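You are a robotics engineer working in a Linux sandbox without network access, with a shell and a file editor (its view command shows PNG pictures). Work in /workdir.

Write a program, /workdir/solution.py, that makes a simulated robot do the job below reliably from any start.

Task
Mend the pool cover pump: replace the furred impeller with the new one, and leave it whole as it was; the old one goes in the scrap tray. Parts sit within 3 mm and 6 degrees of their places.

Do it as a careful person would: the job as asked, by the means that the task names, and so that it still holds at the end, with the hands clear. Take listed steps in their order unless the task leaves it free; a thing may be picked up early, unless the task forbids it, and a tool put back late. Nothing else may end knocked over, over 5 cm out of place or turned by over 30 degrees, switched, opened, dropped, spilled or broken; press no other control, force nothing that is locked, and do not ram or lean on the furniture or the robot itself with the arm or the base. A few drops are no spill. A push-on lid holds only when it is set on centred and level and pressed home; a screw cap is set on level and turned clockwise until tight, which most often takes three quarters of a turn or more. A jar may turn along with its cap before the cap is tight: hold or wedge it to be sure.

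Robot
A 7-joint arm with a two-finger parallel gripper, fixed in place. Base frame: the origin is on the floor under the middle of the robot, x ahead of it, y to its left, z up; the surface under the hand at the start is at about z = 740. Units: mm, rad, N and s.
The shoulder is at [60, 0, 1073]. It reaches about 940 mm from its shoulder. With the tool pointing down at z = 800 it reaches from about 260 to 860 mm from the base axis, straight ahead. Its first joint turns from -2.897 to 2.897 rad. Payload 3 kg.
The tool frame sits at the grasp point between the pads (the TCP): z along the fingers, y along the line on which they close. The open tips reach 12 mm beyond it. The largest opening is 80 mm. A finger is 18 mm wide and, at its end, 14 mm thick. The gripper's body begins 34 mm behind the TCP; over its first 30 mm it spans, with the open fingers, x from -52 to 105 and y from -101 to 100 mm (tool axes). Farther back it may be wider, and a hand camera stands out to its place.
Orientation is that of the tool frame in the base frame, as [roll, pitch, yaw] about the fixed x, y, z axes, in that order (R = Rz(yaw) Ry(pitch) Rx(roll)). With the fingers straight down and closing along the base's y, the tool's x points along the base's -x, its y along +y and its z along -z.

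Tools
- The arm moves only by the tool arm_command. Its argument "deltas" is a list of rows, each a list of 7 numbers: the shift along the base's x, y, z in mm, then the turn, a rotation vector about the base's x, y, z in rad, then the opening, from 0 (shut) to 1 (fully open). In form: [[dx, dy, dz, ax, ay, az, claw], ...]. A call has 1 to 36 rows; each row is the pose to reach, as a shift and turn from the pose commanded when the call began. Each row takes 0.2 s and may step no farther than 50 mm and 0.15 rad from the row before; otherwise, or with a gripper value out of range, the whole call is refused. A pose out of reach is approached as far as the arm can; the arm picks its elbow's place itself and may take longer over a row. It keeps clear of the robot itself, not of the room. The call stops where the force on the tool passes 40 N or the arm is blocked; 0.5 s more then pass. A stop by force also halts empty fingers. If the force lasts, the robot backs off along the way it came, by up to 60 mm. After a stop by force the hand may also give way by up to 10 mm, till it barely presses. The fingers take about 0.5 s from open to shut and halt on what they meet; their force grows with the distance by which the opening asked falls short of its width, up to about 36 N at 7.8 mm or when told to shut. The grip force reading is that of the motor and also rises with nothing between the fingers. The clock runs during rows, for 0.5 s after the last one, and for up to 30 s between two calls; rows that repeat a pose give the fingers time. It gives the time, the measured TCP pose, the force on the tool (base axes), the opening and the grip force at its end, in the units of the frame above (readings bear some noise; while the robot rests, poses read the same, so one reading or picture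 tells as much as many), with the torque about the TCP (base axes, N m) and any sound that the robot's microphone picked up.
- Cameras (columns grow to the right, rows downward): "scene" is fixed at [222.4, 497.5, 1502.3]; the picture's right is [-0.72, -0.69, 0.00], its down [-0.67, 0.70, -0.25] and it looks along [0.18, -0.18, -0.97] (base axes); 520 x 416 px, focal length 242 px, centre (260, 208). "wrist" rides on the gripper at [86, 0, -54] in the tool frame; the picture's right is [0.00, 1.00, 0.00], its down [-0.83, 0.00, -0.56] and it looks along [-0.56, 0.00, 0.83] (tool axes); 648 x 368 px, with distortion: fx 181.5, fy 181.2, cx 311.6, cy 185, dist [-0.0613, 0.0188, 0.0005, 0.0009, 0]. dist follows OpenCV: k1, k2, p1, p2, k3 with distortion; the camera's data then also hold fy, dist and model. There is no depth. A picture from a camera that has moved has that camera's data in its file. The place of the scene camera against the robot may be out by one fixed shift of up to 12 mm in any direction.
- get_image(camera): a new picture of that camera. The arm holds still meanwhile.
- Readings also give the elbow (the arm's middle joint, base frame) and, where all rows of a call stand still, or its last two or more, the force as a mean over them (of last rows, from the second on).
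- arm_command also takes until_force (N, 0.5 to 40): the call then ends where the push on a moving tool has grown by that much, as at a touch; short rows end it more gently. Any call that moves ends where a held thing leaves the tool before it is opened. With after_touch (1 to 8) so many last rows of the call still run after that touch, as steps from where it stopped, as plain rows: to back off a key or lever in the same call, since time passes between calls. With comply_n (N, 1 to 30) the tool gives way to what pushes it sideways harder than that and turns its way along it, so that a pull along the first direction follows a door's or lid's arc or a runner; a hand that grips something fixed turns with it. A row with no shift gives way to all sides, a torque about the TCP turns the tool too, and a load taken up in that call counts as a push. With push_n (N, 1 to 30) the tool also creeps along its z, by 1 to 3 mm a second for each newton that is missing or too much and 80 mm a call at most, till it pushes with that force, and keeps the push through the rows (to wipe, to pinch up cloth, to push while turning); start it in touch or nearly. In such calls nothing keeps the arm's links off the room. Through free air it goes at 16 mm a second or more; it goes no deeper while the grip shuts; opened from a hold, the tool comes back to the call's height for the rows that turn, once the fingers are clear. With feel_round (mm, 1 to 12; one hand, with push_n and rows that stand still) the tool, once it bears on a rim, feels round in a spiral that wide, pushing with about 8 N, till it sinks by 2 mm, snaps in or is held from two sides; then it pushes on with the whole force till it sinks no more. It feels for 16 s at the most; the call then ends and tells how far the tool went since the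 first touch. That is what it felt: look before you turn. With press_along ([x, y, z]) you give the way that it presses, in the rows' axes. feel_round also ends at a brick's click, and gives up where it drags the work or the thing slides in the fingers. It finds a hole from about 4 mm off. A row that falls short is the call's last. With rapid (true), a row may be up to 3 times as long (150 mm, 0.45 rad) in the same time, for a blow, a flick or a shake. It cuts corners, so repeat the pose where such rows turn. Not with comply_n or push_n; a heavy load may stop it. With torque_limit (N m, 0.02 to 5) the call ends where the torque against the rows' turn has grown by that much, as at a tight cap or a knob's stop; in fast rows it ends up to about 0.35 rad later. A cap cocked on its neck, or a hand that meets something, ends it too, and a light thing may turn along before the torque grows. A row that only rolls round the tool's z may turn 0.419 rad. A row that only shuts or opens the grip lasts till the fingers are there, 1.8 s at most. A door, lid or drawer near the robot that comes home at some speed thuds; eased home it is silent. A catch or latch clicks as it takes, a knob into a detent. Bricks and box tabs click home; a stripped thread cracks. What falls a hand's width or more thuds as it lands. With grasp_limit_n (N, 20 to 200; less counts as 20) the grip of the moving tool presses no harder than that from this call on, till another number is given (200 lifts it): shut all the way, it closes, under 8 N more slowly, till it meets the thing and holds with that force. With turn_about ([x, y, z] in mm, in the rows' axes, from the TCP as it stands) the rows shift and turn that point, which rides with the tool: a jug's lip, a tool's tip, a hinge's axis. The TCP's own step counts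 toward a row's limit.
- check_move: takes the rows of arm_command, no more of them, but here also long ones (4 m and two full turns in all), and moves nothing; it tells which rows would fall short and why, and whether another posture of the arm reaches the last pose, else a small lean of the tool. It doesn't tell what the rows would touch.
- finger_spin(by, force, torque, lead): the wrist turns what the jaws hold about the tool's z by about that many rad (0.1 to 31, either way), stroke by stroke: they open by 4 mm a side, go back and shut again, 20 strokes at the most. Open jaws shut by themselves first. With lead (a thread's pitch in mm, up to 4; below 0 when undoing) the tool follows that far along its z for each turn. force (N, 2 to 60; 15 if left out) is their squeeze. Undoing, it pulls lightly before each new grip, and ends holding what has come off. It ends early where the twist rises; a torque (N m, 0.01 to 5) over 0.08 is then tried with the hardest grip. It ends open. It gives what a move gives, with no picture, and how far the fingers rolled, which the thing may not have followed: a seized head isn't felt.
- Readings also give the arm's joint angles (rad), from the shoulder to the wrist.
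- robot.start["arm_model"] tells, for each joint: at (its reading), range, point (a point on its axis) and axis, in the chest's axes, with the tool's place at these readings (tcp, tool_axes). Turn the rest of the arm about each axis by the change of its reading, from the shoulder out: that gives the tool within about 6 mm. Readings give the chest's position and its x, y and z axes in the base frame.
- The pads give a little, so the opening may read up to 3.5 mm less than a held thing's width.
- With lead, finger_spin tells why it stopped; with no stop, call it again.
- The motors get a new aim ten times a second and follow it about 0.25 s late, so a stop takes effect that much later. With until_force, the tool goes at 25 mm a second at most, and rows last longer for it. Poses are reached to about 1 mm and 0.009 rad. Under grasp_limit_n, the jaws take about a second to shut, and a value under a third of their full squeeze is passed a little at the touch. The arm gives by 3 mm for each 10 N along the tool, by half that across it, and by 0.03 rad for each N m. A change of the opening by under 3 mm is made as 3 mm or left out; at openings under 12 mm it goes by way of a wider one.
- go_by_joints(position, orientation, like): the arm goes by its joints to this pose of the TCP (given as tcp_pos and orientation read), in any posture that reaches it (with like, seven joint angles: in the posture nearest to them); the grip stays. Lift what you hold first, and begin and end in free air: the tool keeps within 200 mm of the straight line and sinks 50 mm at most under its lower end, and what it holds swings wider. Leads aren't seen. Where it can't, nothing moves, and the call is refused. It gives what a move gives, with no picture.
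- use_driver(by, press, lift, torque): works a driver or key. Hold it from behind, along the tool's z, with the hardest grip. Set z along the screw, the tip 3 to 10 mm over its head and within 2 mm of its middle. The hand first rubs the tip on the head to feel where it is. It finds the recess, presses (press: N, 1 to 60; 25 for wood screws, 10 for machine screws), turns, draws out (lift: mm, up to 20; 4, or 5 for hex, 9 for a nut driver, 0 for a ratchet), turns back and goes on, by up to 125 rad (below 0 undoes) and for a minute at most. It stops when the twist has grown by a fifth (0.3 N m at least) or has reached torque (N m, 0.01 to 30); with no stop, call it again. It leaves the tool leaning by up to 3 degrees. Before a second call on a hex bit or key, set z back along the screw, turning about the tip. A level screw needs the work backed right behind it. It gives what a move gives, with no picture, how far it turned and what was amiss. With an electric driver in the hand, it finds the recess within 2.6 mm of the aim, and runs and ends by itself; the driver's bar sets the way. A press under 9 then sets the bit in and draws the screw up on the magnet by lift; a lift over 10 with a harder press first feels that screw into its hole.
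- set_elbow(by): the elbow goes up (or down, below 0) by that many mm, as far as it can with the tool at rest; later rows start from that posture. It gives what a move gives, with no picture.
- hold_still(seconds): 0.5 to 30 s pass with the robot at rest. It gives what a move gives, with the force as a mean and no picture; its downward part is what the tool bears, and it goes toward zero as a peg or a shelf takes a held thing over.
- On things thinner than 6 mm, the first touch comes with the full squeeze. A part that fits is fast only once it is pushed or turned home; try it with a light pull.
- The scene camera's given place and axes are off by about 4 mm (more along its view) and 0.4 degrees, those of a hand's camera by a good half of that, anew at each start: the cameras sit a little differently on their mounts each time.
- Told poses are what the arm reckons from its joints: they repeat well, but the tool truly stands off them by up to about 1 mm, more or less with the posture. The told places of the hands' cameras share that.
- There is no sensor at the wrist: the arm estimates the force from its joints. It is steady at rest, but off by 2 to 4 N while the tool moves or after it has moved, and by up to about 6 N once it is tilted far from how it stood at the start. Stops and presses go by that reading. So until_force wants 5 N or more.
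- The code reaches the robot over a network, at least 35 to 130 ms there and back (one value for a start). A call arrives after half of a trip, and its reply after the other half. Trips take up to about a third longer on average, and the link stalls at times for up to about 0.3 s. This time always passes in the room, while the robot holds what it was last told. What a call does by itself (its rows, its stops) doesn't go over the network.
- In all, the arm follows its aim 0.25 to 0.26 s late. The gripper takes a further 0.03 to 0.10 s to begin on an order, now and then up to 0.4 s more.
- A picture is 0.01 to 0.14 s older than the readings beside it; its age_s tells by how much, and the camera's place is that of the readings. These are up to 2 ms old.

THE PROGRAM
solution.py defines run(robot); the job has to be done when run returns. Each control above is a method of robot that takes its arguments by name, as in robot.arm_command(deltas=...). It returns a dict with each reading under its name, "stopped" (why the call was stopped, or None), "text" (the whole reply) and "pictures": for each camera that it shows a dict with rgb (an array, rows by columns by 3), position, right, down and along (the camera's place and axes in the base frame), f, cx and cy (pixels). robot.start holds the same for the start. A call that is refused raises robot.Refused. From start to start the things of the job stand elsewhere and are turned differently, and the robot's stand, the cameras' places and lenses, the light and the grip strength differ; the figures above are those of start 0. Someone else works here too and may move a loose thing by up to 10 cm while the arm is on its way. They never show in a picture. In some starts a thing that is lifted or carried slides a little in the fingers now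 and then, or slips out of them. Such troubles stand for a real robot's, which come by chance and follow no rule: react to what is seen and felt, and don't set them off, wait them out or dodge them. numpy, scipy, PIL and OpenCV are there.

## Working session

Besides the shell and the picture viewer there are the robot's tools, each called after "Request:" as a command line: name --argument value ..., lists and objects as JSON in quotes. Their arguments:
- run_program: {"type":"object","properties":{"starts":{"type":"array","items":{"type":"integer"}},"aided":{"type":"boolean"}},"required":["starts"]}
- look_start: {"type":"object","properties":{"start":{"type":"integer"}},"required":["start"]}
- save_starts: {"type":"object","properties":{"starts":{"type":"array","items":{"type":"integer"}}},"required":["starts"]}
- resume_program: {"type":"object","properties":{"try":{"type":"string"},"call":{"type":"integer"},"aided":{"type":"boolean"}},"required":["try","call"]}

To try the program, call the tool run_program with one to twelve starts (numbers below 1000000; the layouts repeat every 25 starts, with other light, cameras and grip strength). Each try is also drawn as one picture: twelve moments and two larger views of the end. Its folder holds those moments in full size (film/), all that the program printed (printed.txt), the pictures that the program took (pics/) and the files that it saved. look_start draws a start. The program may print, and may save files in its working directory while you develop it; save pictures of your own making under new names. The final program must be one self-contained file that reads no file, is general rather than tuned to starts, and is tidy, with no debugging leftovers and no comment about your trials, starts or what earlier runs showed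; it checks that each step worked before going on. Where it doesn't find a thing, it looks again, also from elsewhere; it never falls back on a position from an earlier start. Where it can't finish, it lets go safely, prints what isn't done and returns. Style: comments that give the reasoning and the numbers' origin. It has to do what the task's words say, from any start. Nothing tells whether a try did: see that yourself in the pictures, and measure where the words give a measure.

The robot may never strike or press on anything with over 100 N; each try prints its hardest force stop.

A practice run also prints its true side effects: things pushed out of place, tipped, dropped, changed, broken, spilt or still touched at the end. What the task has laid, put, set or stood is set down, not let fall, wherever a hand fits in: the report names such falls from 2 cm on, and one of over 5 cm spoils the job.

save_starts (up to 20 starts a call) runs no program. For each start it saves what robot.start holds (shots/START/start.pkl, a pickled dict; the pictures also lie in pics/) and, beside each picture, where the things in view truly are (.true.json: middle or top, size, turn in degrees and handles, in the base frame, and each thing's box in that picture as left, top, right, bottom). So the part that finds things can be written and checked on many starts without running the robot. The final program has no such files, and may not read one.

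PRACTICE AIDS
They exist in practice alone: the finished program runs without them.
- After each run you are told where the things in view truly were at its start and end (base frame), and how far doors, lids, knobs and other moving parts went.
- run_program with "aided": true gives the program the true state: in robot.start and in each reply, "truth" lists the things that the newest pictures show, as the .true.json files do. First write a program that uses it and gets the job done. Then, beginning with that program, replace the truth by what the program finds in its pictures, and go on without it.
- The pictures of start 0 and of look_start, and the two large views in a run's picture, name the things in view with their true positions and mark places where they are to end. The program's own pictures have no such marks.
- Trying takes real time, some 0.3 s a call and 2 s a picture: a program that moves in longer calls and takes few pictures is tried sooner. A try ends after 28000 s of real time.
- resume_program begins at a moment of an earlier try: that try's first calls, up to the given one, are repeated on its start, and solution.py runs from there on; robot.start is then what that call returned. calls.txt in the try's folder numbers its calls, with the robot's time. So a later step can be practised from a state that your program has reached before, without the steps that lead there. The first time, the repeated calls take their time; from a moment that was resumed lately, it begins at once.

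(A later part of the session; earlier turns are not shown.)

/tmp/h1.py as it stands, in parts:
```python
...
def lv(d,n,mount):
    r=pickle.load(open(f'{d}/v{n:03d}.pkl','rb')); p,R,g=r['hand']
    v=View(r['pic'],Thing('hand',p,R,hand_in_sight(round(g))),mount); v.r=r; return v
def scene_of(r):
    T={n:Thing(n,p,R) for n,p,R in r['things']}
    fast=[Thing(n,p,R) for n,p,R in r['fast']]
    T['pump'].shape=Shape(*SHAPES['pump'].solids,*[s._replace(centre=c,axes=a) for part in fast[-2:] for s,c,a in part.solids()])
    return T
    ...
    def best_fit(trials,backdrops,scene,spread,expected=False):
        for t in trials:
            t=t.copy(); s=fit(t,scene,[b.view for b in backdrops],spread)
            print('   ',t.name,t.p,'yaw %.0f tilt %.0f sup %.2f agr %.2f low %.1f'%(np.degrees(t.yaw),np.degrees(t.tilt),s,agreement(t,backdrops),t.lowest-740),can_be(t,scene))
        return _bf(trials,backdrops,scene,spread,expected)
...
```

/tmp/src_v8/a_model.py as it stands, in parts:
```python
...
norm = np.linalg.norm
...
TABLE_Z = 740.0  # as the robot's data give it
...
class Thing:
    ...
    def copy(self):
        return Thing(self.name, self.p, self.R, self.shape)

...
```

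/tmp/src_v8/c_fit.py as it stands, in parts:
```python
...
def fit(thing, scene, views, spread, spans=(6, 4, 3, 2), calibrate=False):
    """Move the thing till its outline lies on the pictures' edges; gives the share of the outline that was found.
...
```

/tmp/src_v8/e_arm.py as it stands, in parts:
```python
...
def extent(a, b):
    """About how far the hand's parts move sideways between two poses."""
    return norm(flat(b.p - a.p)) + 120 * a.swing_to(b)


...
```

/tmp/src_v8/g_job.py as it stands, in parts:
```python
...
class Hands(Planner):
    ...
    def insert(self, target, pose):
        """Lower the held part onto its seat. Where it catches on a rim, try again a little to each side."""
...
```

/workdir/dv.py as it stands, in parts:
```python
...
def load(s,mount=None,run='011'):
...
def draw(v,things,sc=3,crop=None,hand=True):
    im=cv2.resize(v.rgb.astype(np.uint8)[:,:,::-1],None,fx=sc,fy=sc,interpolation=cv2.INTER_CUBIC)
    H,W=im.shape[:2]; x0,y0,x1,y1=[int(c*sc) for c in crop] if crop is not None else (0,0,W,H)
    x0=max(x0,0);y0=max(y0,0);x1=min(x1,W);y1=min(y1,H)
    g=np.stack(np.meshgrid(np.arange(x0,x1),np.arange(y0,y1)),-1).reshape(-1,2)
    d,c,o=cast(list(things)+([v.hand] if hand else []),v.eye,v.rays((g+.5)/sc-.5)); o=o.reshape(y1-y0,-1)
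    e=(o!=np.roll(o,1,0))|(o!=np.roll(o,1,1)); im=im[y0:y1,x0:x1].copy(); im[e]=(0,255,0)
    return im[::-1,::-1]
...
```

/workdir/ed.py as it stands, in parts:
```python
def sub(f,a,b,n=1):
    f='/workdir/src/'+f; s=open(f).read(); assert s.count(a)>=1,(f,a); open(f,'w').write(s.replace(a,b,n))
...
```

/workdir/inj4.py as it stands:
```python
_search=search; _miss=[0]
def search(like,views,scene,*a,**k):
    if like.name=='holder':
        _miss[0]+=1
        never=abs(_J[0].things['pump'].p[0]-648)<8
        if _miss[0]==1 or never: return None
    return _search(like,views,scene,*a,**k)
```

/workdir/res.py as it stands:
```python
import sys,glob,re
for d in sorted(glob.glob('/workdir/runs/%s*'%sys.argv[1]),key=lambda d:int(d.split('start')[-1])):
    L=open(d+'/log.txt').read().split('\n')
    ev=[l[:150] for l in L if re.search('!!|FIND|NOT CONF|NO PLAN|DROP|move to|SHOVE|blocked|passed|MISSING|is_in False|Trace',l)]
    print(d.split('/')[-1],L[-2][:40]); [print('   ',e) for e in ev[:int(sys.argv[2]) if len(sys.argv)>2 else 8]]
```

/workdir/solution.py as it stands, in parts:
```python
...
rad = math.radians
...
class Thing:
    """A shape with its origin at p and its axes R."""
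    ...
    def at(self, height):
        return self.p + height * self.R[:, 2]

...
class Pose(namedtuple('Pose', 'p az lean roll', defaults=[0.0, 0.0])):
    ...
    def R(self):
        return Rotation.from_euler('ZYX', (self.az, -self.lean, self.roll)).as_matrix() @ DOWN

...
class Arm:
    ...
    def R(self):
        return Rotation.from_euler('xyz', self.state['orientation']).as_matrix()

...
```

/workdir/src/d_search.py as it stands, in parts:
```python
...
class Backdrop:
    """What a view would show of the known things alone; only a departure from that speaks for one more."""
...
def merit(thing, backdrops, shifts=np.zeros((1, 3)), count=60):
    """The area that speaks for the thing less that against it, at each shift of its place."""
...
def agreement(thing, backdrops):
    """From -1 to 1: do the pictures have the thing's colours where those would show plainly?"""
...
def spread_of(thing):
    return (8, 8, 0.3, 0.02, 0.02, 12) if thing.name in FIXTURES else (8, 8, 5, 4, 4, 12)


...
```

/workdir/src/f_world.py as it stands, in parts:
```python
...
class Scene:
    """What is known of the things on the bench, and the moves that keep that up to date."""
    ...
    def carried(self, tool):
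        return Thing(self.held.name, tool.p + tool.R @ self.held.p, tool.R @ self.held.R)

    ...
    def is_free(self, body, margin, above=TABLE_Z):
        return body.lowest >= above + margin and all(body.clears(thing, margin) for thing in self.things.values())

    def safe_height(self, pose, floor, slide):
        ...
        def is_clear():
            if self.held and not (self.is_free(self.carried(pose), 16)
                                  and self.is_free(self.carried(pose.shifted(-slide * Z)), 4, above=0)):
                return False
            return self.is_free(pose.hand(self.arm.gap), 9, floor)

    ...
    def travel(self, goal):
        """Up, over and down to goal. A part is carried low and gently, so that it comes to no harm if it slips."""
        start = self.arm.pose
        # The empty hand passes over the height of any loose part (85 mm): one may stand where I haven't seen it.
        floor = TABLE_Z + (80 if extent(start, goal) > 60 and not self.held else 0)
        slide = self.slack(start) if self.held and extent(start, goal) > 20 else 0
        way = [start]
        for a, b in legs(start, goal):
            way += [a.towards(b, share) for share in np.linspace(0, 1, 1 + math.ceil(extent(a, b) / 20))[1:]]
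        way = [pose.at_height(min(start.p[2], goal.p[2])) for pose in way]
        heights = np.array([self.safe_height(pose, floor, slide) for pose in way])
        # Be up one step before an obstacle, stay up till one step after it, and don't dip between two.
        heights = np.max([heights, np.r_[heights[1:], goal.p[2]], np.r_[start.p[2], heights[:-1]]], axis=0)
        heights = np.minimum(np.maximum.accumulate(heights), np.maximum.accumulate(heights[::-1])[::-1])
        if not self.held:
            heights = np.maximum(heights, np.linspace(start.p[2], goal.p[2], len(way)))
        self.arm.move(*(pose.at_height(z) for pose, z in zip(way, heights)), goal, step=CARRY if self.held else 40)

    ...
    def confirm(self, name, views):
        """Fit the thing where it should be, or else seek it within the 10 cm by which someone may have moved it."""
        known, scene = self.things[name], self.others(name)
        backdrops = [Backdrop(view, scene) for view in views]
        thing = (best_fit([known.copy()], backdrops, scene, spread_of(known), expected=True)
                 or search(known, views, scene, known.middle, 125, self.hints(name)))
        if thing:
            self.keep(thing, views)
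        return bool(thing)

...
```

```bash
cd /workdir && python res.py 045 14; for s in 2018 2029 2025; do echo == $s; grep -E "holder|mount|keep new" runs/045_start$s/log.txt | cut -c1-200 | head -4; done; cat > /tmp/h3.py <<'EOF'
import pickle,glob
for f in sorted(glob.glob('/workdir/runs/045_start2038/v*.pkl')):
    r=pickle.load(open(f,'rb')); t=r['truth']
    print(f[-7:-4],[ (k,t[k].get('centre'),t[k]['yaw']) for k in ('holder','new impeller') if k in t], r['hand'][0].round())
EOF
python /tmp/h3.py
```

```text
045_start2018  289.4 END cpu 49 pics 39
      35.2 FIND holder
045_start2025  325.8 END cpu 55 pics 44
      36.0 FIND holder
      91.6 !! #35 travel Mishap('the part has slipped out')
      99.4 FIND cage
045_start2029  339.4 END cpu 51 pics 43
      36.7 FIND holder
045_start2038  361.4 END cpu 49 pics 50
      36.8 FIND holder
     126.8 mount [ 1.7 -1.1 -0.4] [-0.2 -0.  -0.1] pump p[649.4 510.6 739.7] tilt0 yaw-114 ERR[ 1.8 -0.6  0.2] true tilt 0 yaw -114.0 MISSING ['pump', 'le
     247.0  is_in False foot [ 1.3 -0.6 37. ] F [0.8, 2.1, -1.1]
== 2018
  35.2  v7 keep new impeller p[619.6 524.7 749.8] tilt3 yaw-7 ERR[1.2 0.7 0.3] true tilt 0 yaw 109.0
  35.2 FIND holder
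  71.4  v10 keep holder p[659.1 515.7 739.9] tilt0 yaw33 ERR[ 1.1  1.7 -0.1] true tilt 0 yaw -57.0
  71.4 mount [ 2.1 -0.4 -1.2] [-0.2  0.1  0. ] pump p[517.5 620.4 739.6] tilt0 yaw-76 ERR[0.7 0.7 0.1] true tilt 0 yaw -76.0  ['pump', 'leaflet', 'tray', 'new impeller', 'holder']
== 2029
  36.7  v7 keep new impeller p[508.3 408.7 748.4] tilt74 yaw-30 ERR[ 0.  -0.4 -0.3] true tilt 75 yaw -29.0
  36.7 FIND holder
  73.2  v10 keep holder p[475.7 448.1 740.1] tilt0 yaw60 ERR[0.7 0.1 0.1] true tilt 0 yaw -31.0
  73.2 mount [ 0.2 -2.2  3.4] [ 0.2 -0.1 -0.1] pump p[503.3 639.3 740.7] tilt0 yaw-38 ERR[ 0.4 -0.2  1.2] true tilt 0 yaw -38.0  ['pump', 'leaflet', 'tray', 'new impeller', 'holder']
== 2025
  36.0  v7 keep new impeller p[275.4 437.5 739. ] tilt1 yaw-37 ERR[-0.5  0.9 -0.5] true tilt 0 yaw -153.0
  36.0 FIND holder
  73.5  v10 keep holder p[536.  439.1 740. ] tilt0 yaw135 ERR[-1.   1.1 -0. ] true tilt 0 yaw -45.0
  73.5 mount [-1.1  0.8  0.2] [-0.2  0.3  0.2] pump p[439.9 644.6 739.8] tilt0 yaw11 ERR[-0.3  1.3  0.3] true tilt 0 yaw 11.0  ['pump', 'leaflet', 'tray', 'new impeller', 'holder']
001 [('holder', [610.0, 282.0, 756.0], -41.0), ('new impeller', [614.0, 253.0, 780.0], 138.0)] [ 441.  177. 1045.]
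002 [('holder', [610.0, 282.0, 756.0], -41.0), ('new impeller', [614.0, 253.0, 780.0], 138.0)] [ 317.  307. 1044.]
003 [('new impeller', [614.0, 253.0, 780.0], 138.0)] [ 168.  406. 1045.]
004 [('holder', [610.0, 282.0, 756.0], -41.0), ('new impeller', [614.0, 253.0, 780.0], 138.0)] [620. 484. 964.]
005 [('holder', [610.0, 282.0, 756.0], -41.0), ('new impeller', [614.0, 253.0, 780.0], 138.0)] [620. 484. 965.]
006 [('holder', [610.0, 282.0, 756.0], -41.0), ('new impeller', [614.0, 253.0, 780.0], 138.0)] [620. 483. 965.]
007 [('holder', [610.0, 282.0, 756.0], -41.0), ('new impeller', [614.0, 253.0, 780.0], 138.0)] [620. 484. 965.]
008 [('holder', [610.0, 282.0, 756.0], -41.0), ('new impeller', [614.0, 253.0, 780.0], 138.0)] [620. 484. 965.]
009 [('holder', [610.0, 282.0, 756.0], -41.0), ('new impeller', [614.0, 253.0, 780.0], 138.0)] [605. 229. 962.]
010 [('holder', [610.0, 282.0, 756.0], -41.0), ('new impeller', [614.0, 253.0, 780.0], 138.0)] [590. 261. 961.]
011 [('holder', [610.0, 282.0, 756.0], -41.0), ('new impeller', [614.0, 253.0, 780.0], 138.0)] [ 440.  177. 1045.]
012 [('holder', [610.0, 282.0, 756.0], -41.0), ('new impeller', [614.0, 253.0, 780.0], 138.0)] [ 317.  306. 1045.]
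013 [('new impeller', [614.0, 253.0, 780.0], 138.0)] [ 169.  406. 1045.]
014 [('new impeller', [614.0, 253.0, 780.0], 138.0)] [ 235.  657. 1044.]
015 [('holder', [610.0, 282.0, 756.0], -41.0), ('new impeller', [614.0, 253.0, 780.0], 138.0)] [ 510.  536. 1045.]
016 [('holder', [610.0, 282.0, 756.0], -41.0), ('new impeller', [614.0, 253.0, 780.0], 138.0)] [ 676.  287. 1045.]
017 [('holder', [610.0, 282.0, 756.0], -41.0), ('new impeller', [614.0, 253.0, 780.0], 138.0)] [ 460.    0. 1045.]
018 [('new impeller', [614.0, 253.0, 780.0], 138.0)] [ 272.  253. 1045.]
019 [('new impeller', [614.0, 253.0, 780.0], 138.0)] [ -10.  394. 1045.]
020 [('holder', [610.0, 282.0, 756.0], -41.0), ('new impeller', [614.0, 253.0, 780.0], 138.0)] [649. 510. 959.]
021 [('holder', [610.0, 282.0, 756.0], -41.0), ('new impeller', [614.0, 253.0, 780.0], 138.0)] [650. 511. 910.]
022 [('holder', [610.0, 282.0, 756.0], -41.0), ('new impeller', [614.0, 253.0, 780.0], 138.0)] [513. 385. 839.]
023 [('holder', [610.0, 282.0, 756.0], -41.0), ('new impeller', [614.0, 253.0, 780.0], 138.0)] [512. 386. 871.]
024 [('holder', [610.0, 282.0, 756.0], -41.0), ('new impeller', [614.0, 253.0, 780.0], 138.0)] [650. 511. 903.]
025 [('holder', [610.0, 282.0, 756.0], -41.0), ('new impeller', [614.0, 253.0, 780.0], 138.0)] [650. 510. 856.]
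026 [('holder', [610.0, 282.0, 756.0], -41.0), ('new impeller', [614.0, 253.0, 780.0], 138.0)] [735. 164. 786.]
027 [('holder', [610.0, 282.0, 756.0], -41.0), ('new impeller', [614.0, 253.0, 780.0], 138.0)] [734. 164. 816.]
028 [('holder', [610.0, 282.0, 756.0], -41.0), ('new impeller', [614.0, 253.0, 780.0], 138.0)] [650. 510. 898.]
029 [('holder', [610.0, 282.0, 756.0], -41.0), ('new impeller', [614.0, 253.0, 780.0], 138.0)] [649. 510. 850.]
030 [('holder', [610.0, 282.0, 756.0], -41.0), ('new impeller', [614.0, 253.0, 780.0], 138.0)] [455. 536. 821.]
031 [('holder', [610.0, 282.0, 756.0], -41.0), ('new impeller', [614.0, 253.0, 780.0], 138.0)] [454. 538. 851.]
032 [('holder', [610.0, 282.0, 756.0], -41.0), ('new impeller', [614.0, 253.0, 780.0], 138.0)] [615. 253. 842.]
033 [('holder', [610.0, 282.0, 756.0], -41.0), ('new impeller', [614.0, 253.0, 780.0], 138.0)] [616. 252. 795.]
034 [('holder', [597.0, 333.0, 756.0], -27.0), ('new impeller', [648.0, 510.0, 898.0], 126.0)] [650. 510. 912.]
035 [('holder', [597.0, 333.0, 756.0], -27.0), ('new impeller', [646.0, 509.0, 884.0], 126.0)] [648. 509. 899.]
036 [('holder', [597.0, 333.0, 756.0], -27.0), ('new impeller', [648.0, 510.0, 863.0], 126.0)] [649. 510. 877.]
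037 [('holder', [597.0, 333.0, 756.0], -27.0), ('new impeller', [646.0, 510.0, 883.0], 126.0)] [647. 510. 898.]
038 [('holder', [597.0, 333.0, 756.0], -27.0), ('new impeller', [648.0, 510.0, 825.0], 125.0)] [648. 510. 899.]
039 [('holder', [597.0, 333.0, 756.0], -27.0), ('new impeller', [648.0, 510.0, 825.0], 125.0)] [736. 163. 815.]
040 [('holder', [597.0, 333.0, 756.0], -27.0), ('new impeller', [648.0, 510.0, 825.0], 125.0)] [735. 163. 768.]
041 [('holder', [597.0, 333.0, 756.0], -27.0), ('new impeller', [648.0, 510.0, 825.0], 125.0)] [649. 510. 904.]
042 [('holder', [597.0, 333.0, 756.0], -27.0), ('new impeller', [648.0, 510.0, 825.0], 125.0)] [648. 512. 902.]
043 [('holder', [597.0, 333.0, 756.0], -27.0), ('new impeller', [648.0, 510.0, 825.0], 125.0)] [648. 511. 903.]
044 [('holder', [597.0, 333.0, 756.0], -27.0), ('new impeller', [648.0, 510.0, 825.0], 125.0)] [513. 385. 870.]
045 [('holder', [597.0, 333.0, 756.0], -27.0), ('new impeller', [648.0, 510.0, 825.0], 125.0)] [512. 386. 823.]
046 [('holder', [597.0, 333.0, 756.0], -27.0), ('new impeller', [648.0, 510.0, 825.0], 125.0)] [650. 510. 988.]
047 [('holder', [597.0, 333.0, 756.0], -27.0), ('new impeller', [648.0, 510.0, 825.0], 125.0)] [649. 510. 988.]
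048 [('holder', [597.0, 333.0, 756.0], -27.0), ('new impeller', [648.0, 510.0, 825.0], 125.0)] [649. 510. 958.]
049 [('holder', [597.0, 333.0, 756.0], -27.0), ('new impeller', [648.0, 510.0, 825.0], 125.0)] [376. 519. 938.]
050 [('holder', [597.0, 333.0, 756.0], -27.0), ('new impeller', [648.0, 510.0, 825.0], 125.0)] [462. 456. 938.]
```

```bash
cd /workdir && cat > /tmp/h4.py <<'EOF'
import pickle,glob,numpy as np
n=0
for d in sorted(glob.glob('/workdir/runs/*')):
    fs=sorted(glob.glob(d+'/v*.pkl'))
    if not fs: continue
    last={}; out=[]; seen=0
    for f in fs:
        try: r=pickle.load(open(f,'rb'))
        except Exception: continue
        for k,t in r.get('truth',{}).items():
            if k in('holder','tray','pump'):
                c=np.array(t.get('centre',t.get('top')))
                seen|=k=='holder'
                if k in last and np.linalg.norm(c-last[k])>4: out.append((f[-7:-4],k,round(float(np.linalg.norm(c-last[k]))),r['held']))
                last[k]=c
    n+=seen
    if out: print(d.split('/')[-1],out)
print(n,'runs with holder truth')
EOF
python /tmp/h4.py
```

```text
035_start19 [('024', 'tray', 6, None)]
045_start2038 [('034', 'holder', 53, 'new impeller')]
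123 runs with holder truth
```

```bash
cd /workdir && cat > /tmp/p.py <<'EOF'
import sys; sys.path.insert(0,'/workdir')
from ed import *
sub('f_world.py','''self.is_free(self.carried(pose), 16)
''','''self.is_free(self.carried(pose), 16, floor)
''')
sub('f_world.py','''        floor = TABLE_Z + (80 if extent(start, goal) > 60 and not self.held else 0)
''','''        # If the holder (32 mm) wasn't found, a held part passes over the height of that. The margins come on top.
        unseen = 80 if not self.held else 0 if 'holder' in self.things else 24
        floor = TABLE_Z + (unseen if extent(start, goal) > 60 else 0)
''')
EOF
python /tmp/p.py && ./mk.sh dev inj4.py && sed -n '/def safe_height/,/def survey/p' src/f_world.py
```

```text
    def safe_height(self, pose, floor, slide):
        """The least height, from the pose's own up, that is clear, even if a held part slides down by that much."""
        def is_clear():
            if self.held and not (self.is_free(self.carried(pose), 16, floor)
                                  and self.is_free(self.carried(pose.shifted(-slide * Z)), 4, above=0)):
                return False
            return self.is_free(pose.hand(self.arm.gap), 9, floor)

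        while not is_clear():
            pose = pose.shifted(5 * Z)
        return pose.p[2]

    def travel(self, goal):
        """Up, over and down to goal. A part is carried low and gently, so that it comes to no harm if it slips."""
        start = self.arm.pose
        # The empty hand passes over the height of any loose part (85 mm): one may stand where I haven't seen it.
        # If the holder (32 mm) wasn't found, a held part passes over the height of that. The margins come on top.
        unseen = 80 if not self.held else 0 if 'holder' in self.things else 24
        floor = TABLE_Z + (unseen if extent(start, goal) > 60 else 0)
        slide = self.slack(start) if self.held and extent(start, goal) > 20 else 0
        way = [start]
        for a, b in legs(start, goal):
            way += [a.towards(b, share) for share in np.linspace(0, 1, 1 + math.ceil(extent(a, b) / 20))[1:]]
        way = [pose.at_height(min(start.p[2], goal.p[2])) for pose in way]
        heights = np.array([self.safe_height(pose, floor, slide) for pose in way])
        # Be up one step before an obstacle, stay up till one step after it, and don't dip between two.
        heights = np.max([heights, np.r_[heights[1:], goal.p[2]], np.r_[start.p[2], heights[:-1]]], axis=0)
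        heights = np.minimum(np.maximum.accumulate(heights), np.maximum.accumulate(heights[::-1])[::-1])
        if not self.held:
            heights = np.maximum(heights, np.linspace(start.p[2], goal.p[2], len(way)))
        self.arm.move(*(pose.at_height(z) for pose, z in zip(way, heights)), goal, step=CARRY if self.held else 40)

    def survey(self, stations):
```

Request:
run_program --starts '[2038,2063]' --aided true

```text
start 2038: the program ran to its end; ended at 575 s after 305 calls; force stops 1, the hardest at 40 N; side effects: none; picture: runs/046_start2038/film.png
truly, at the start (base frame, mm): pool cover pump middle [644.0, 503.0, 787.0], turned -114.0 degrees; new impeller middle [614.0, 253.0, 780.0], turned 138.0 degrees; filter foam middle [648.0, 511.0, 874.0], turned -114.0 degrees; strainer cage middle [648.0, 511.0, 871.0], turned -114.0 degrees; scrap top [452.0, 537.0, 744.0], turned -45.0 degrees; scrap tray middle [452.0, 537.0, 752.0], turned -45.0 degrees; impeller holder middle [610.0, 282.0, 756.0], turned -41.0 degrees
truly, at the end (base frame, mm): pool cover pump middle [645.0, 503.0, 787.0], turned -114.0 degrees; filter foam middle [648.0, 510.0, 874.0], turned -114.0 degrees; pump chamber middle [648.0, 511.0, 858.0], turned -112.0 degrees; strainer cage middle [545.0, 305.0, 772.0], turned -146.0 degrees; furred impeller middle [453.0, 537.0, 775.0], turned -96.0 degrees; scrap top [452.0, 537.0, 744.0], turned -45.0 degrees; scrap tray middle [452.0, 537.0, 752.0], turned -45.0 degrees; impeller holder middle [611.0, 282.0, 756.0], turned -41.0 degrees
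the part has slipped out; trying again
the cage isn't between the fingers; trying again
the fingers met something over the cage; trying again
the fingers met something over the cage; trying again
the fingers met something over the cage; trying again
the fingers met something over the cage; trying again
the fingers met something over the cage; trying again
the fingers met something over the cage; trying again
the fingers met something over the cage; trying again
the fingers met something over the cage; trying again
the fingers met something over the cage; trying again
Stopped: the fingers met something over the cage. Not done: refit the cage; see that the old impeller is still in the tray.

start 2063: the program ran to its end; ended at 371 s after 193 calls; force stops 0; side effects: none; picture: runs/046_start2063/film.png
truly, at the start (base frame, mm): pool cover pump middle [644.0, 503.0, 787.0], turned -114.0 degrees; new impeller middle [614.0, 253.0, 780.0], turned 138.0 degrees; strainer cage middle [648.0, 511.0, 871.0], turned -114.0 degrees; scrap top [452.0, 537.0, 744.0], turned -45.0 degrees
truly, at the end (base frame, mm): pool cover pump middle [645.0, 503.0, 787.0], turned -114.0 degrees; strainer cage middle [648.0, 511.0, 871.0], turned -113.0 degrees; furred impeller middle [452.0, 537.0, 775.0], turned -97.0 degrees; scrap top [452.0, 537.0, 744.0], turned -45.0 degrees
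The pump is mended.
```

```bash
cd /workdir && awk '/HANDLE.*cage pump/{f=1} f' runs/046_start2038/log.txt | cut -c1-210 | head -60; grep -n "40 N\|passed" runs/046_start2038/log.txt | cut -c1-200
```

```text
 327.1 HANDLE #163 cage pump 
 327.1  plan cage [450.7 242.7 767.5] az26 l-35 w 21 43 -> table 0.0 [538.8 320.8 822.5] az-45 l55
 335.1  v45 keep cage p[406.5 172.3 772.1] tilt90 yaw58 ERR[ 1.1 -0.6 -0.9] true tilt 90 yaw -32.0
 335.1  plan cage [450.3 242.3 767.5] az26 l-35 w 21 43 -> table 0.0 [538.8 320.8 822.5] az-45 l55
 340.9  v46 keep cage p[447.9 224.6 771.7] tilt90 yaw-122 ERR[ -8.5 -16.5  -0.2] true tilt 90 yaw -32.0
 340.9 !! #172 grasp Mishap("the cage isn't between the fingers")
 349.3 HANDLE #175 cage pump 
 349.3  plan cage [440.1 212.4 772.4] az29 l-55 w 65 80.0 -> table None [559.1 288.4 772.5] az-87 l-55
 351.3  v47 keep cage p[448.4 224.4 771.7] tilt91 yaw-122 ERR[ -8.3 -16.5  -0.9] true tilt 90 yaw -32.0
 351.3  plan cage [440.3 211.6 772.5] az29 l-55 w 65 80.0 -> table None [559.1 288.4 772.5] az-87 l-55
 357.0  v48 keep cage p[447.5 224.5 770.7] tilt89 yaw-121 ERR[ -8.6 -16.8  -0.5] true tilt 90 yaw -32.0
 359.3  picked cage [ -8.4   0.4 -11.9] gap 63.3
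 370.8  v49 hold [ -9.3   1.8 -12.2] cage p[569.  276.4 820.1] tilt90 yaw123 ERR[-8.3 14.9  0.2] true tilt 90 yaw -147.0 gap 63.3
 374.8    #192 stopped in row 3: TOUCH [] z 782.6 F [-2.8, -0.7, -3.1] gap 63.3
 375.9    #193 stopped in row 3: TOUCH [] z 782.5 F [-2.9, -0.2, -3.2] gap 63.3
 379.7  v50 keep cage p[522.4 338.9 770.8] tilt89 yaw-57 ERR[ 0.7 -0.6 -0.8] true tilt 90 yaw -147.0
 379.7 HANDLE #196 cage pump 
 379.7  plan cage [567.6 269.6 767.5] az-85 l-35 w 21 43 -> table 0.0 [549.4 310.1 822.5] az-45 l55
 383.6  v51 keep cage p[522.3 339.5 771.2] tilt90 yaw-57 ERR[ 0.6 -0.  -0.9] true tilt 90 yaw -147.0
 383.6  plan cage [568.  270.5 767.5] az-85 l-35 w 21 43 -> table 0.0 [549.4 310.1 822.5] az-45 l55
 385.4    #202 stopped in row 9: TOUCH [] z 786.7 F [-1.2, 0.5, -1.4] gap 43.4
 387.8    #203 stopped in row 3: TOUCH [] z 786.5 F [-1.7, 0.9, -3.1] gap 43.4
 388.9 !! #203 grasp Mishap('the fingers met something over the cage')
 395.5 HANDLE #206 cage pump 
 395.5  plan cage [568.  270.5 767.5] az95 l30 w 21 43 -> table 0.0 [529.  322.7 822.5] az-45 l-60
 409.1  v52 keep cage p[523.3 340.2 770. ] tilt89 yaw-56 ERR[ 1.8 -0.2 -0.9] true tilt 90 yaw -146.0
 409.1  plan cage [569.9 271.2 767.5] az97 l30 w 21 43 -> table 0.0 [529.  322.7 822.5] az-45 l-60
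 410.9    #214 stopped in row 9: TOUCH [] z 786.6 F [-1.4, -0.4, -2.7] gap 43.1
 413.2    #215 stopped in row 3: TOUCH [] z 786.6 F [-4.0, -0.5, 4.8] gap 43.1
 414.2 !! #215 grasp Mishap('the fingers met something over the cage')
 421.0 HANDLE #218 cage pump 
 421.0  plan cage [571.4 269.2 772.5] az-83 l-55 w 21 43 -> table 0.0 [533.9 321.7 825. ] az-45 l35
 435.2  v53 keep cage p[523.5 340.  770.6] tilt89 yaw-56 ERR[ 2.1 -0.3 -0.7] true tilt 90 yaw -146.0
 435.2  plan cage [571.2 268.9 772.5] az-84 l-55 w 21 43 -> table 0.0 [533.9 321.7 825. ] az-45 l35
 437.0    #226 stopped in row 9: TOUCH [] z 785.9 F [-3.4, 1.1, -2.0] gap 42.8
 439.7    #227 stopped in row 4: TOUCH [] z 785.6 F [-2.7, 0.7, -2.5] gap 42.8
 441.0 !! #227 grasp Mishap('the fingers met something over the cage')
 447.6 HANDLE #230 cage pump 
 447.6  plan cage [569.8 270.9 767.5] az-84 l-15 w 21 43 -> table 15 [542.5 309.1 826.8] az-88 l60
 451.3  v54 keep cage p[523.  339.1 770.5] tilt90 yaw-56 ERR[ 1.7 -1.2 -1.2] true tilt 90 yaw -146.0
 451.3  plan cage [569.5 270.7 767.5] az-84 l-15 w 21 43 -> table 15 [542.5 309.1 826.8] az-88 l60
 453.1    #236 stopped in row 9: TOUCH [] z 785.5 F [-1.1, 0.3, 0.8] gap 42.6
 455.6    #237 stopped in row 2: TOUCH [] z 785.7 F [0.7, 0.5, -2.1] gap 43.1
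 456.7 !! #237 grasp Mishap('the fingers met something over the cage')
 463.3 HANDLE #240 cage pump 
 463.3  plan cage [569.5 270.7 767.5] az-84 l-35 w 21 43 -> table 0.0 [538.8 320.8 822.5] az-45 l55
 465.5  v55 keep cage p[523.  340.2 771.1] tilt90 yaw-56 ERR[ 1.7 -0.1 -0.6] true tilt 90 yaw -146.0
 465.5  plan cage [569.1 271.5 767.5] az-84 l-35 w 21 43 -> table 0.0 [538.8 320.8 822.5] az-45 l55
 467.2    #246 stopped in row 9: the force on the tool passed its limit at 40 N (the readings are from af [] z 786.5 F [-1.1, -0.3, -3.3] gap 43.1
 469.6    #247 stopped in row 3: TOUCH [] z 786.4 F [-2.1, -0.1, -2.1] gap 42.6
 470.8 !! #247 grasp Mishap('the fingers met something over the cage')
 477.4 HANDLE #250 cage pump 
 477.4  plan cage [569.1 271.5 772.5] az96 l10 w 21 43 -> table 15 [528.  330.4 828.1] az-91 l-65
 490.1  v56 keep cage p[523.4 340.1 771.9] tilt90 yaw-56 ERR[ 1.9 -0.3 -0.3] true tilt 90 yaw -146.0
 490.1  plan cage [569.4 270.7 772.5] az96 l10 w 21 43 -> table 15 [528.  330.4 828.1] az-91 l-65
 491.9    #258 stopped in row 9: TOUCH [] z 785.2 F [-0.1, 0.0, 0.4] gap 43.1
 494.5    #259 stopped in row 3: TOUCH [] z 785.3 F [0.7, 0.6, -1.3] gap 43.1
 495.6 !! #259 grasp Mishap('the fingers met something over the cage')
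 502.2 HANDLE #262 cage pump 
 502.2  plan cage [569.4 270.7 767.5] az96 l30 w 21 43 -> table 0.0 [529.  322.7 822.5] az-45 l-60
113: 467.2    #246 stopped in row 9: the force on the tool passed its limit at 40 N (the readings are from af [] z 786.5 F [-1.1, -0.3, -3.3] gap 43.1
```

View /workdir/runs/046_start2038/film.png

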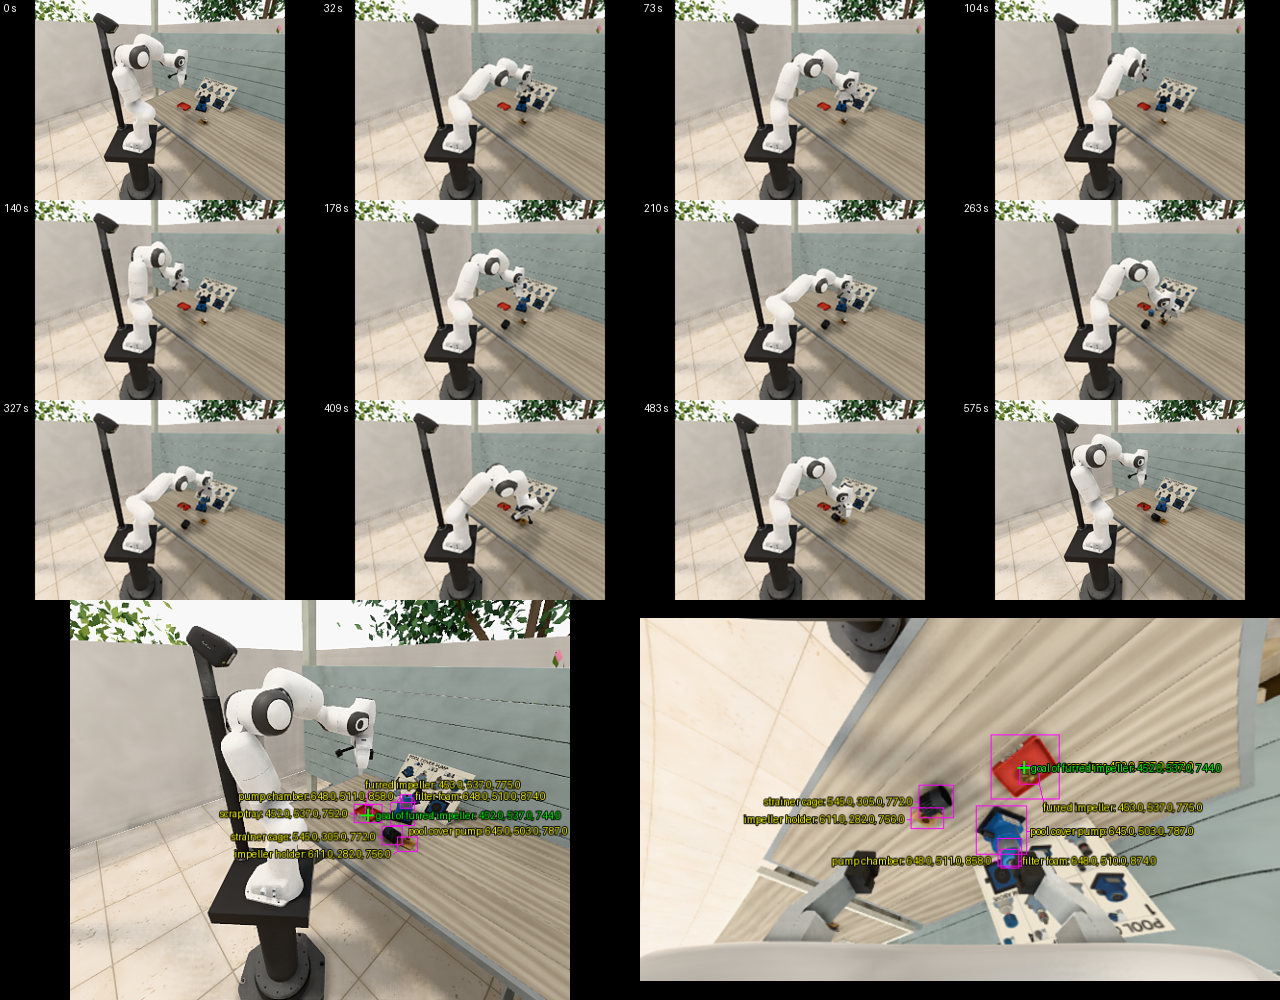

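```bash
cd /workdir && cat > /tmp/h5.py <<'EOF'
exec(open('/tmp/h1.py').read().split("if __name__")[0])
import dv
d='/workdir/runs/046_start2038'
ims=[]
for n in (45,46,47,48):
    r=pickle.load(open(d+'/v%03d.pkl'%n,'rb')); T=scene_of(r); v=lv(d,n,r['mount'])
    good=scene_of(pickle.load(open(d+'/v046.pkl','rb')))['cage']; bad=scene_of(pickle.load(open(d+'/v047.pkl','rb')))['cage']
    scene=[t for t in T.values() if t.name!='cage']; B=[Backdrop(v,scene)]
    for nm,t in (('good',good),('bad',bad)):
        t=t.copy(); s=fit(t,scene,[v],spread_of(t))
        print(n,nm,t.p,'tilt %.0f sup %.2f agr %.2f merit %.0f value %.0f'%(np.degrees(t.tilt),s,agreement(t,B),merit(t,B)[0],merit(t,B)[0]*s**3))
    ims.append(dv.draw(v,[good],sc=2,crop=(170,60,470,330)))
cv2.imwrite('/tmp/m.png',np.hstack(ims[:3]))
EOF
python /tmp/h5.py
```

```text
45 good [406.5 172.3 772.1] tilt 90 sup 0.98 agr 0.94 merit 5274 value 4949
45 bad [446.3 226.5 771.5] tilt 93 sup 0.40 agr 0.86 merit 4739 value 306
46 good [407.9 171.7 772.9] tilt 91 sup 0.22 agr 0.80 merit 4815 value 49
46 bad [447.9 224.6 771.7] tilt 90 sup 0.92 agr 0.94 merit 5885 value 4629
47 good [412.8 168.6 771.5] tilt 90 sup 0.46 agr 0.94 merit 5135 value 502
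47 bad [448.4 224.4 771.7] tilt 91 sup 0.83 agr 0.90 merit 4840 value 2771
48 good [405.7 173.  774.6] tilt 93 sup 0.24 agr 0.75 merit 4358 value 61
48 bad [447.4 224.6 770.9] tilt 89 sup 0.75 agr 0.95 merit 5842 value 2486
```

View /tmp/m.png

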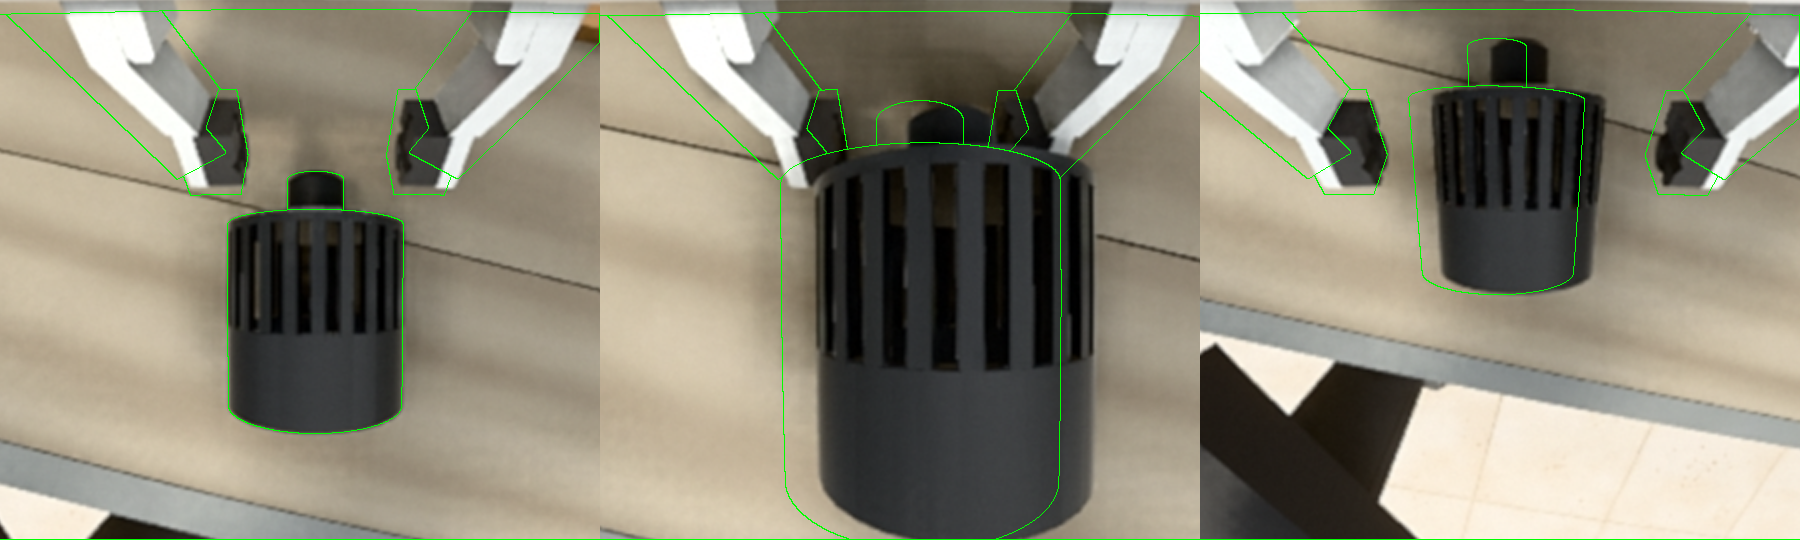

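```bash
cd /workdir && cat > /tmp/h6.py <<'EOF'
exec(open('/tmp/h1.py').read().split("if __name__")[0])
d='/workdir/runs/046_start2038'
shifts = np.array([(a, b, 0) for a in range(-20, 21, 4) for b in range(-20, 21, 4)], float)
for n in (46,47,48):
    r=pickle.load(open(d+'/v%03d.pkl'%n,'rb')); T=scene_of(r); v=lv(d,n,r['mount'])
    good=scene_of(pickle.load(open(d+'/v046.pkl','rb')))['cage']; bad=scene_of(pickle.load(open(d+'/v047.pkl','rb')))['cage']
    scene=[t for t in T.values() if t.name!='cage']; B=[Backdrop(v,scene)]
    for nm,t in (('good',good),('bad',bad)):
        t=t.copy(); t.p+=shifts[np.argmax(merit(t,B,shifts,26))]; s=fit(t,scene,[v],spread_of(t))
        print(n,nm,t.p,'tilt %.0f sup %.2f agr %.2f merit %.0f value %.0f'%(np.degrees(t.tilt),s,agreement(t,B),merit(t,B)[0],merit(t,B)[0]*s**3))
EOF
python /tmp/h6.py
```

```text
46 good [413.  168.5 771.9] tilt 90 sup 0.90 agr 0.95 merit 5743 value 4149
46 bad [447.9 224.6 771.7] tilt 90 sup 0.92 agr 0.94 merit 5885 value 4629
47 good [413.1 168.5 771. ] tilt 90 sup 0.97 agr 0.96 merit 5232 value 4715
47 bad [448.4 224.4 771.7] tilt 91 sup 0.83 agr 0.90 merit 4840 value 2771
48 good [412.9 167.8 771.6] tilt 91 sup 0.76 agr 0.96 merit 5663 value 2505
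48 bad [447.4 224.6 770.9] tilt 89 sup 0.75 agr 0.95 merit 5842 value 2486
```

```bash
cd /workdir && cat > /tmp/p.py <<'EOF'
import sys; sys.path.insert(0,'/workdir')
from ed import *
sub('f_world.py','''        thing = (best_fit([known.copy()], backdrops, scene, spread_of(known), expected=True)
''','''        # A lying part may just have rolled. That comes first: with its knob hidden, a cage fits either way round.
        rolled = [Thing(name, known.p + way * np.cross(Z, known.R[:, 2]), known.R)
                  for way in (-15, -10, -5, 5, 10, 15) if abs(known.tilt - rad(90)) < rad(8)]
        thing = (best_fit([known.copy()], backdrops, scene, spread_of(known), expected=True)
                 or best_fit(rolled, backdrops, scene, spread_of(known))
''')
EOF
python /tmp/p.py && cat > /tmp/h7.py <<'EOF'
exec(open('/tmp/h1.py').read().split("if __name__")[0])
d='/workdir/runs/046_start2038'
for n in (46,47,48):
    r=pickle.load(open(d+'/v%03d.pkl'%n,'rb')); T=scene_of(r); v=lv(d,n,r['mount'])
    T['cage']=scene_of(pickle.load(open(d+'/v046.pkl','rb')))['cage']
    S=Scene.__new__(Scene); S.things=T; S.held=None
    ok=S.confirm('cage',[v]); c=S.things['cage']; print(n,ok,c.at(42.5),r['truth']['cage']['centre'])
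EOF
python /tmp/h7.py; ./mk.sh; md5sum solution.py; awk 'length>120' solution.py | wc -l; python -m pyflakes solution.py 2>&1 | head; cp -r src /tmp/src_v9; diff <(cat /tmp/src_v8/*.py) solution.py
```

```text
46 True [435.7 205.1 772.4] [434.0, 205.0, 772.0]
47 True [435.8 204.4 772.5] [434.0, 205.0, 772.0]
48 True [435.8 204.8 772.5] [434.0, 205.0, 772.0]
86d1a3dde516d27b3cef54bc22bcce48  solution.py
0
python3.13: No module named pyflakes
546c546
<     """A part is neither sunk in the table nor afloat."""
---
>     """A part is neither sunk in the table nor afloat. Till the holder is known, it may be on that one's plate."""
548c548,550
<     return thing.name in FIXTURES or -6 < low < 9 or low > 0 and not all(thing.clears(other, 9) for other in scene)
---
>     highest = 9 if any(other.name == 'holder' for other in scene) else 9 + 9.5
>     return (thing.name in FIXTURES or -6 < low < highest
>             or low > 0 and not all(thing.clears(other, 9) for other in scene))
871c873
<             if self.held and not (self.is_free(self.carried(pose), 16)
---
>             if self.held and not (self.is_free(self.carried(pose), 16, floor)
884c886,888
<         floor = TABLE_Z + (80 if extent(start, goal) > 60 and not self.held else 0)
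---
>         # If the holder (32 mm) wasn't found, a held part passes over the height of that. The margins come on top.
>         unseen = 80 if not self.held else 0 if 'holder' in self.things else 24
>         floor = TABLE_Z + (unseen if extent(start, goal) > 60 else 0)
953a958,960
>         # A lying part may just have rolled. That comes first: with its knob hidden, a cage fits either way round.
>         rolled = [Thing(name, known.p + way * np.cross(Z, known.R[:, 2]), known.R)
>                   for way in (-15, -10, -5, 5, 10, 15) if abs(known.tilt - rad(90)) < rad(8)]
954a962
>                  or best_fit(rolled, backdrops, scene, spread_of(known))
1061c1069
<             elif name != 'holder':  # the holder is only an obstacle
---
>             elif name != 'holder':
1063a1072,1074
>         # The impeller may have been hiding the holder. That is only an obstacle, so the job can go on without it.
>         if 'holder' not in self.things:
>             self.find(Thing('holder', self.things['new impeller'].p))
```

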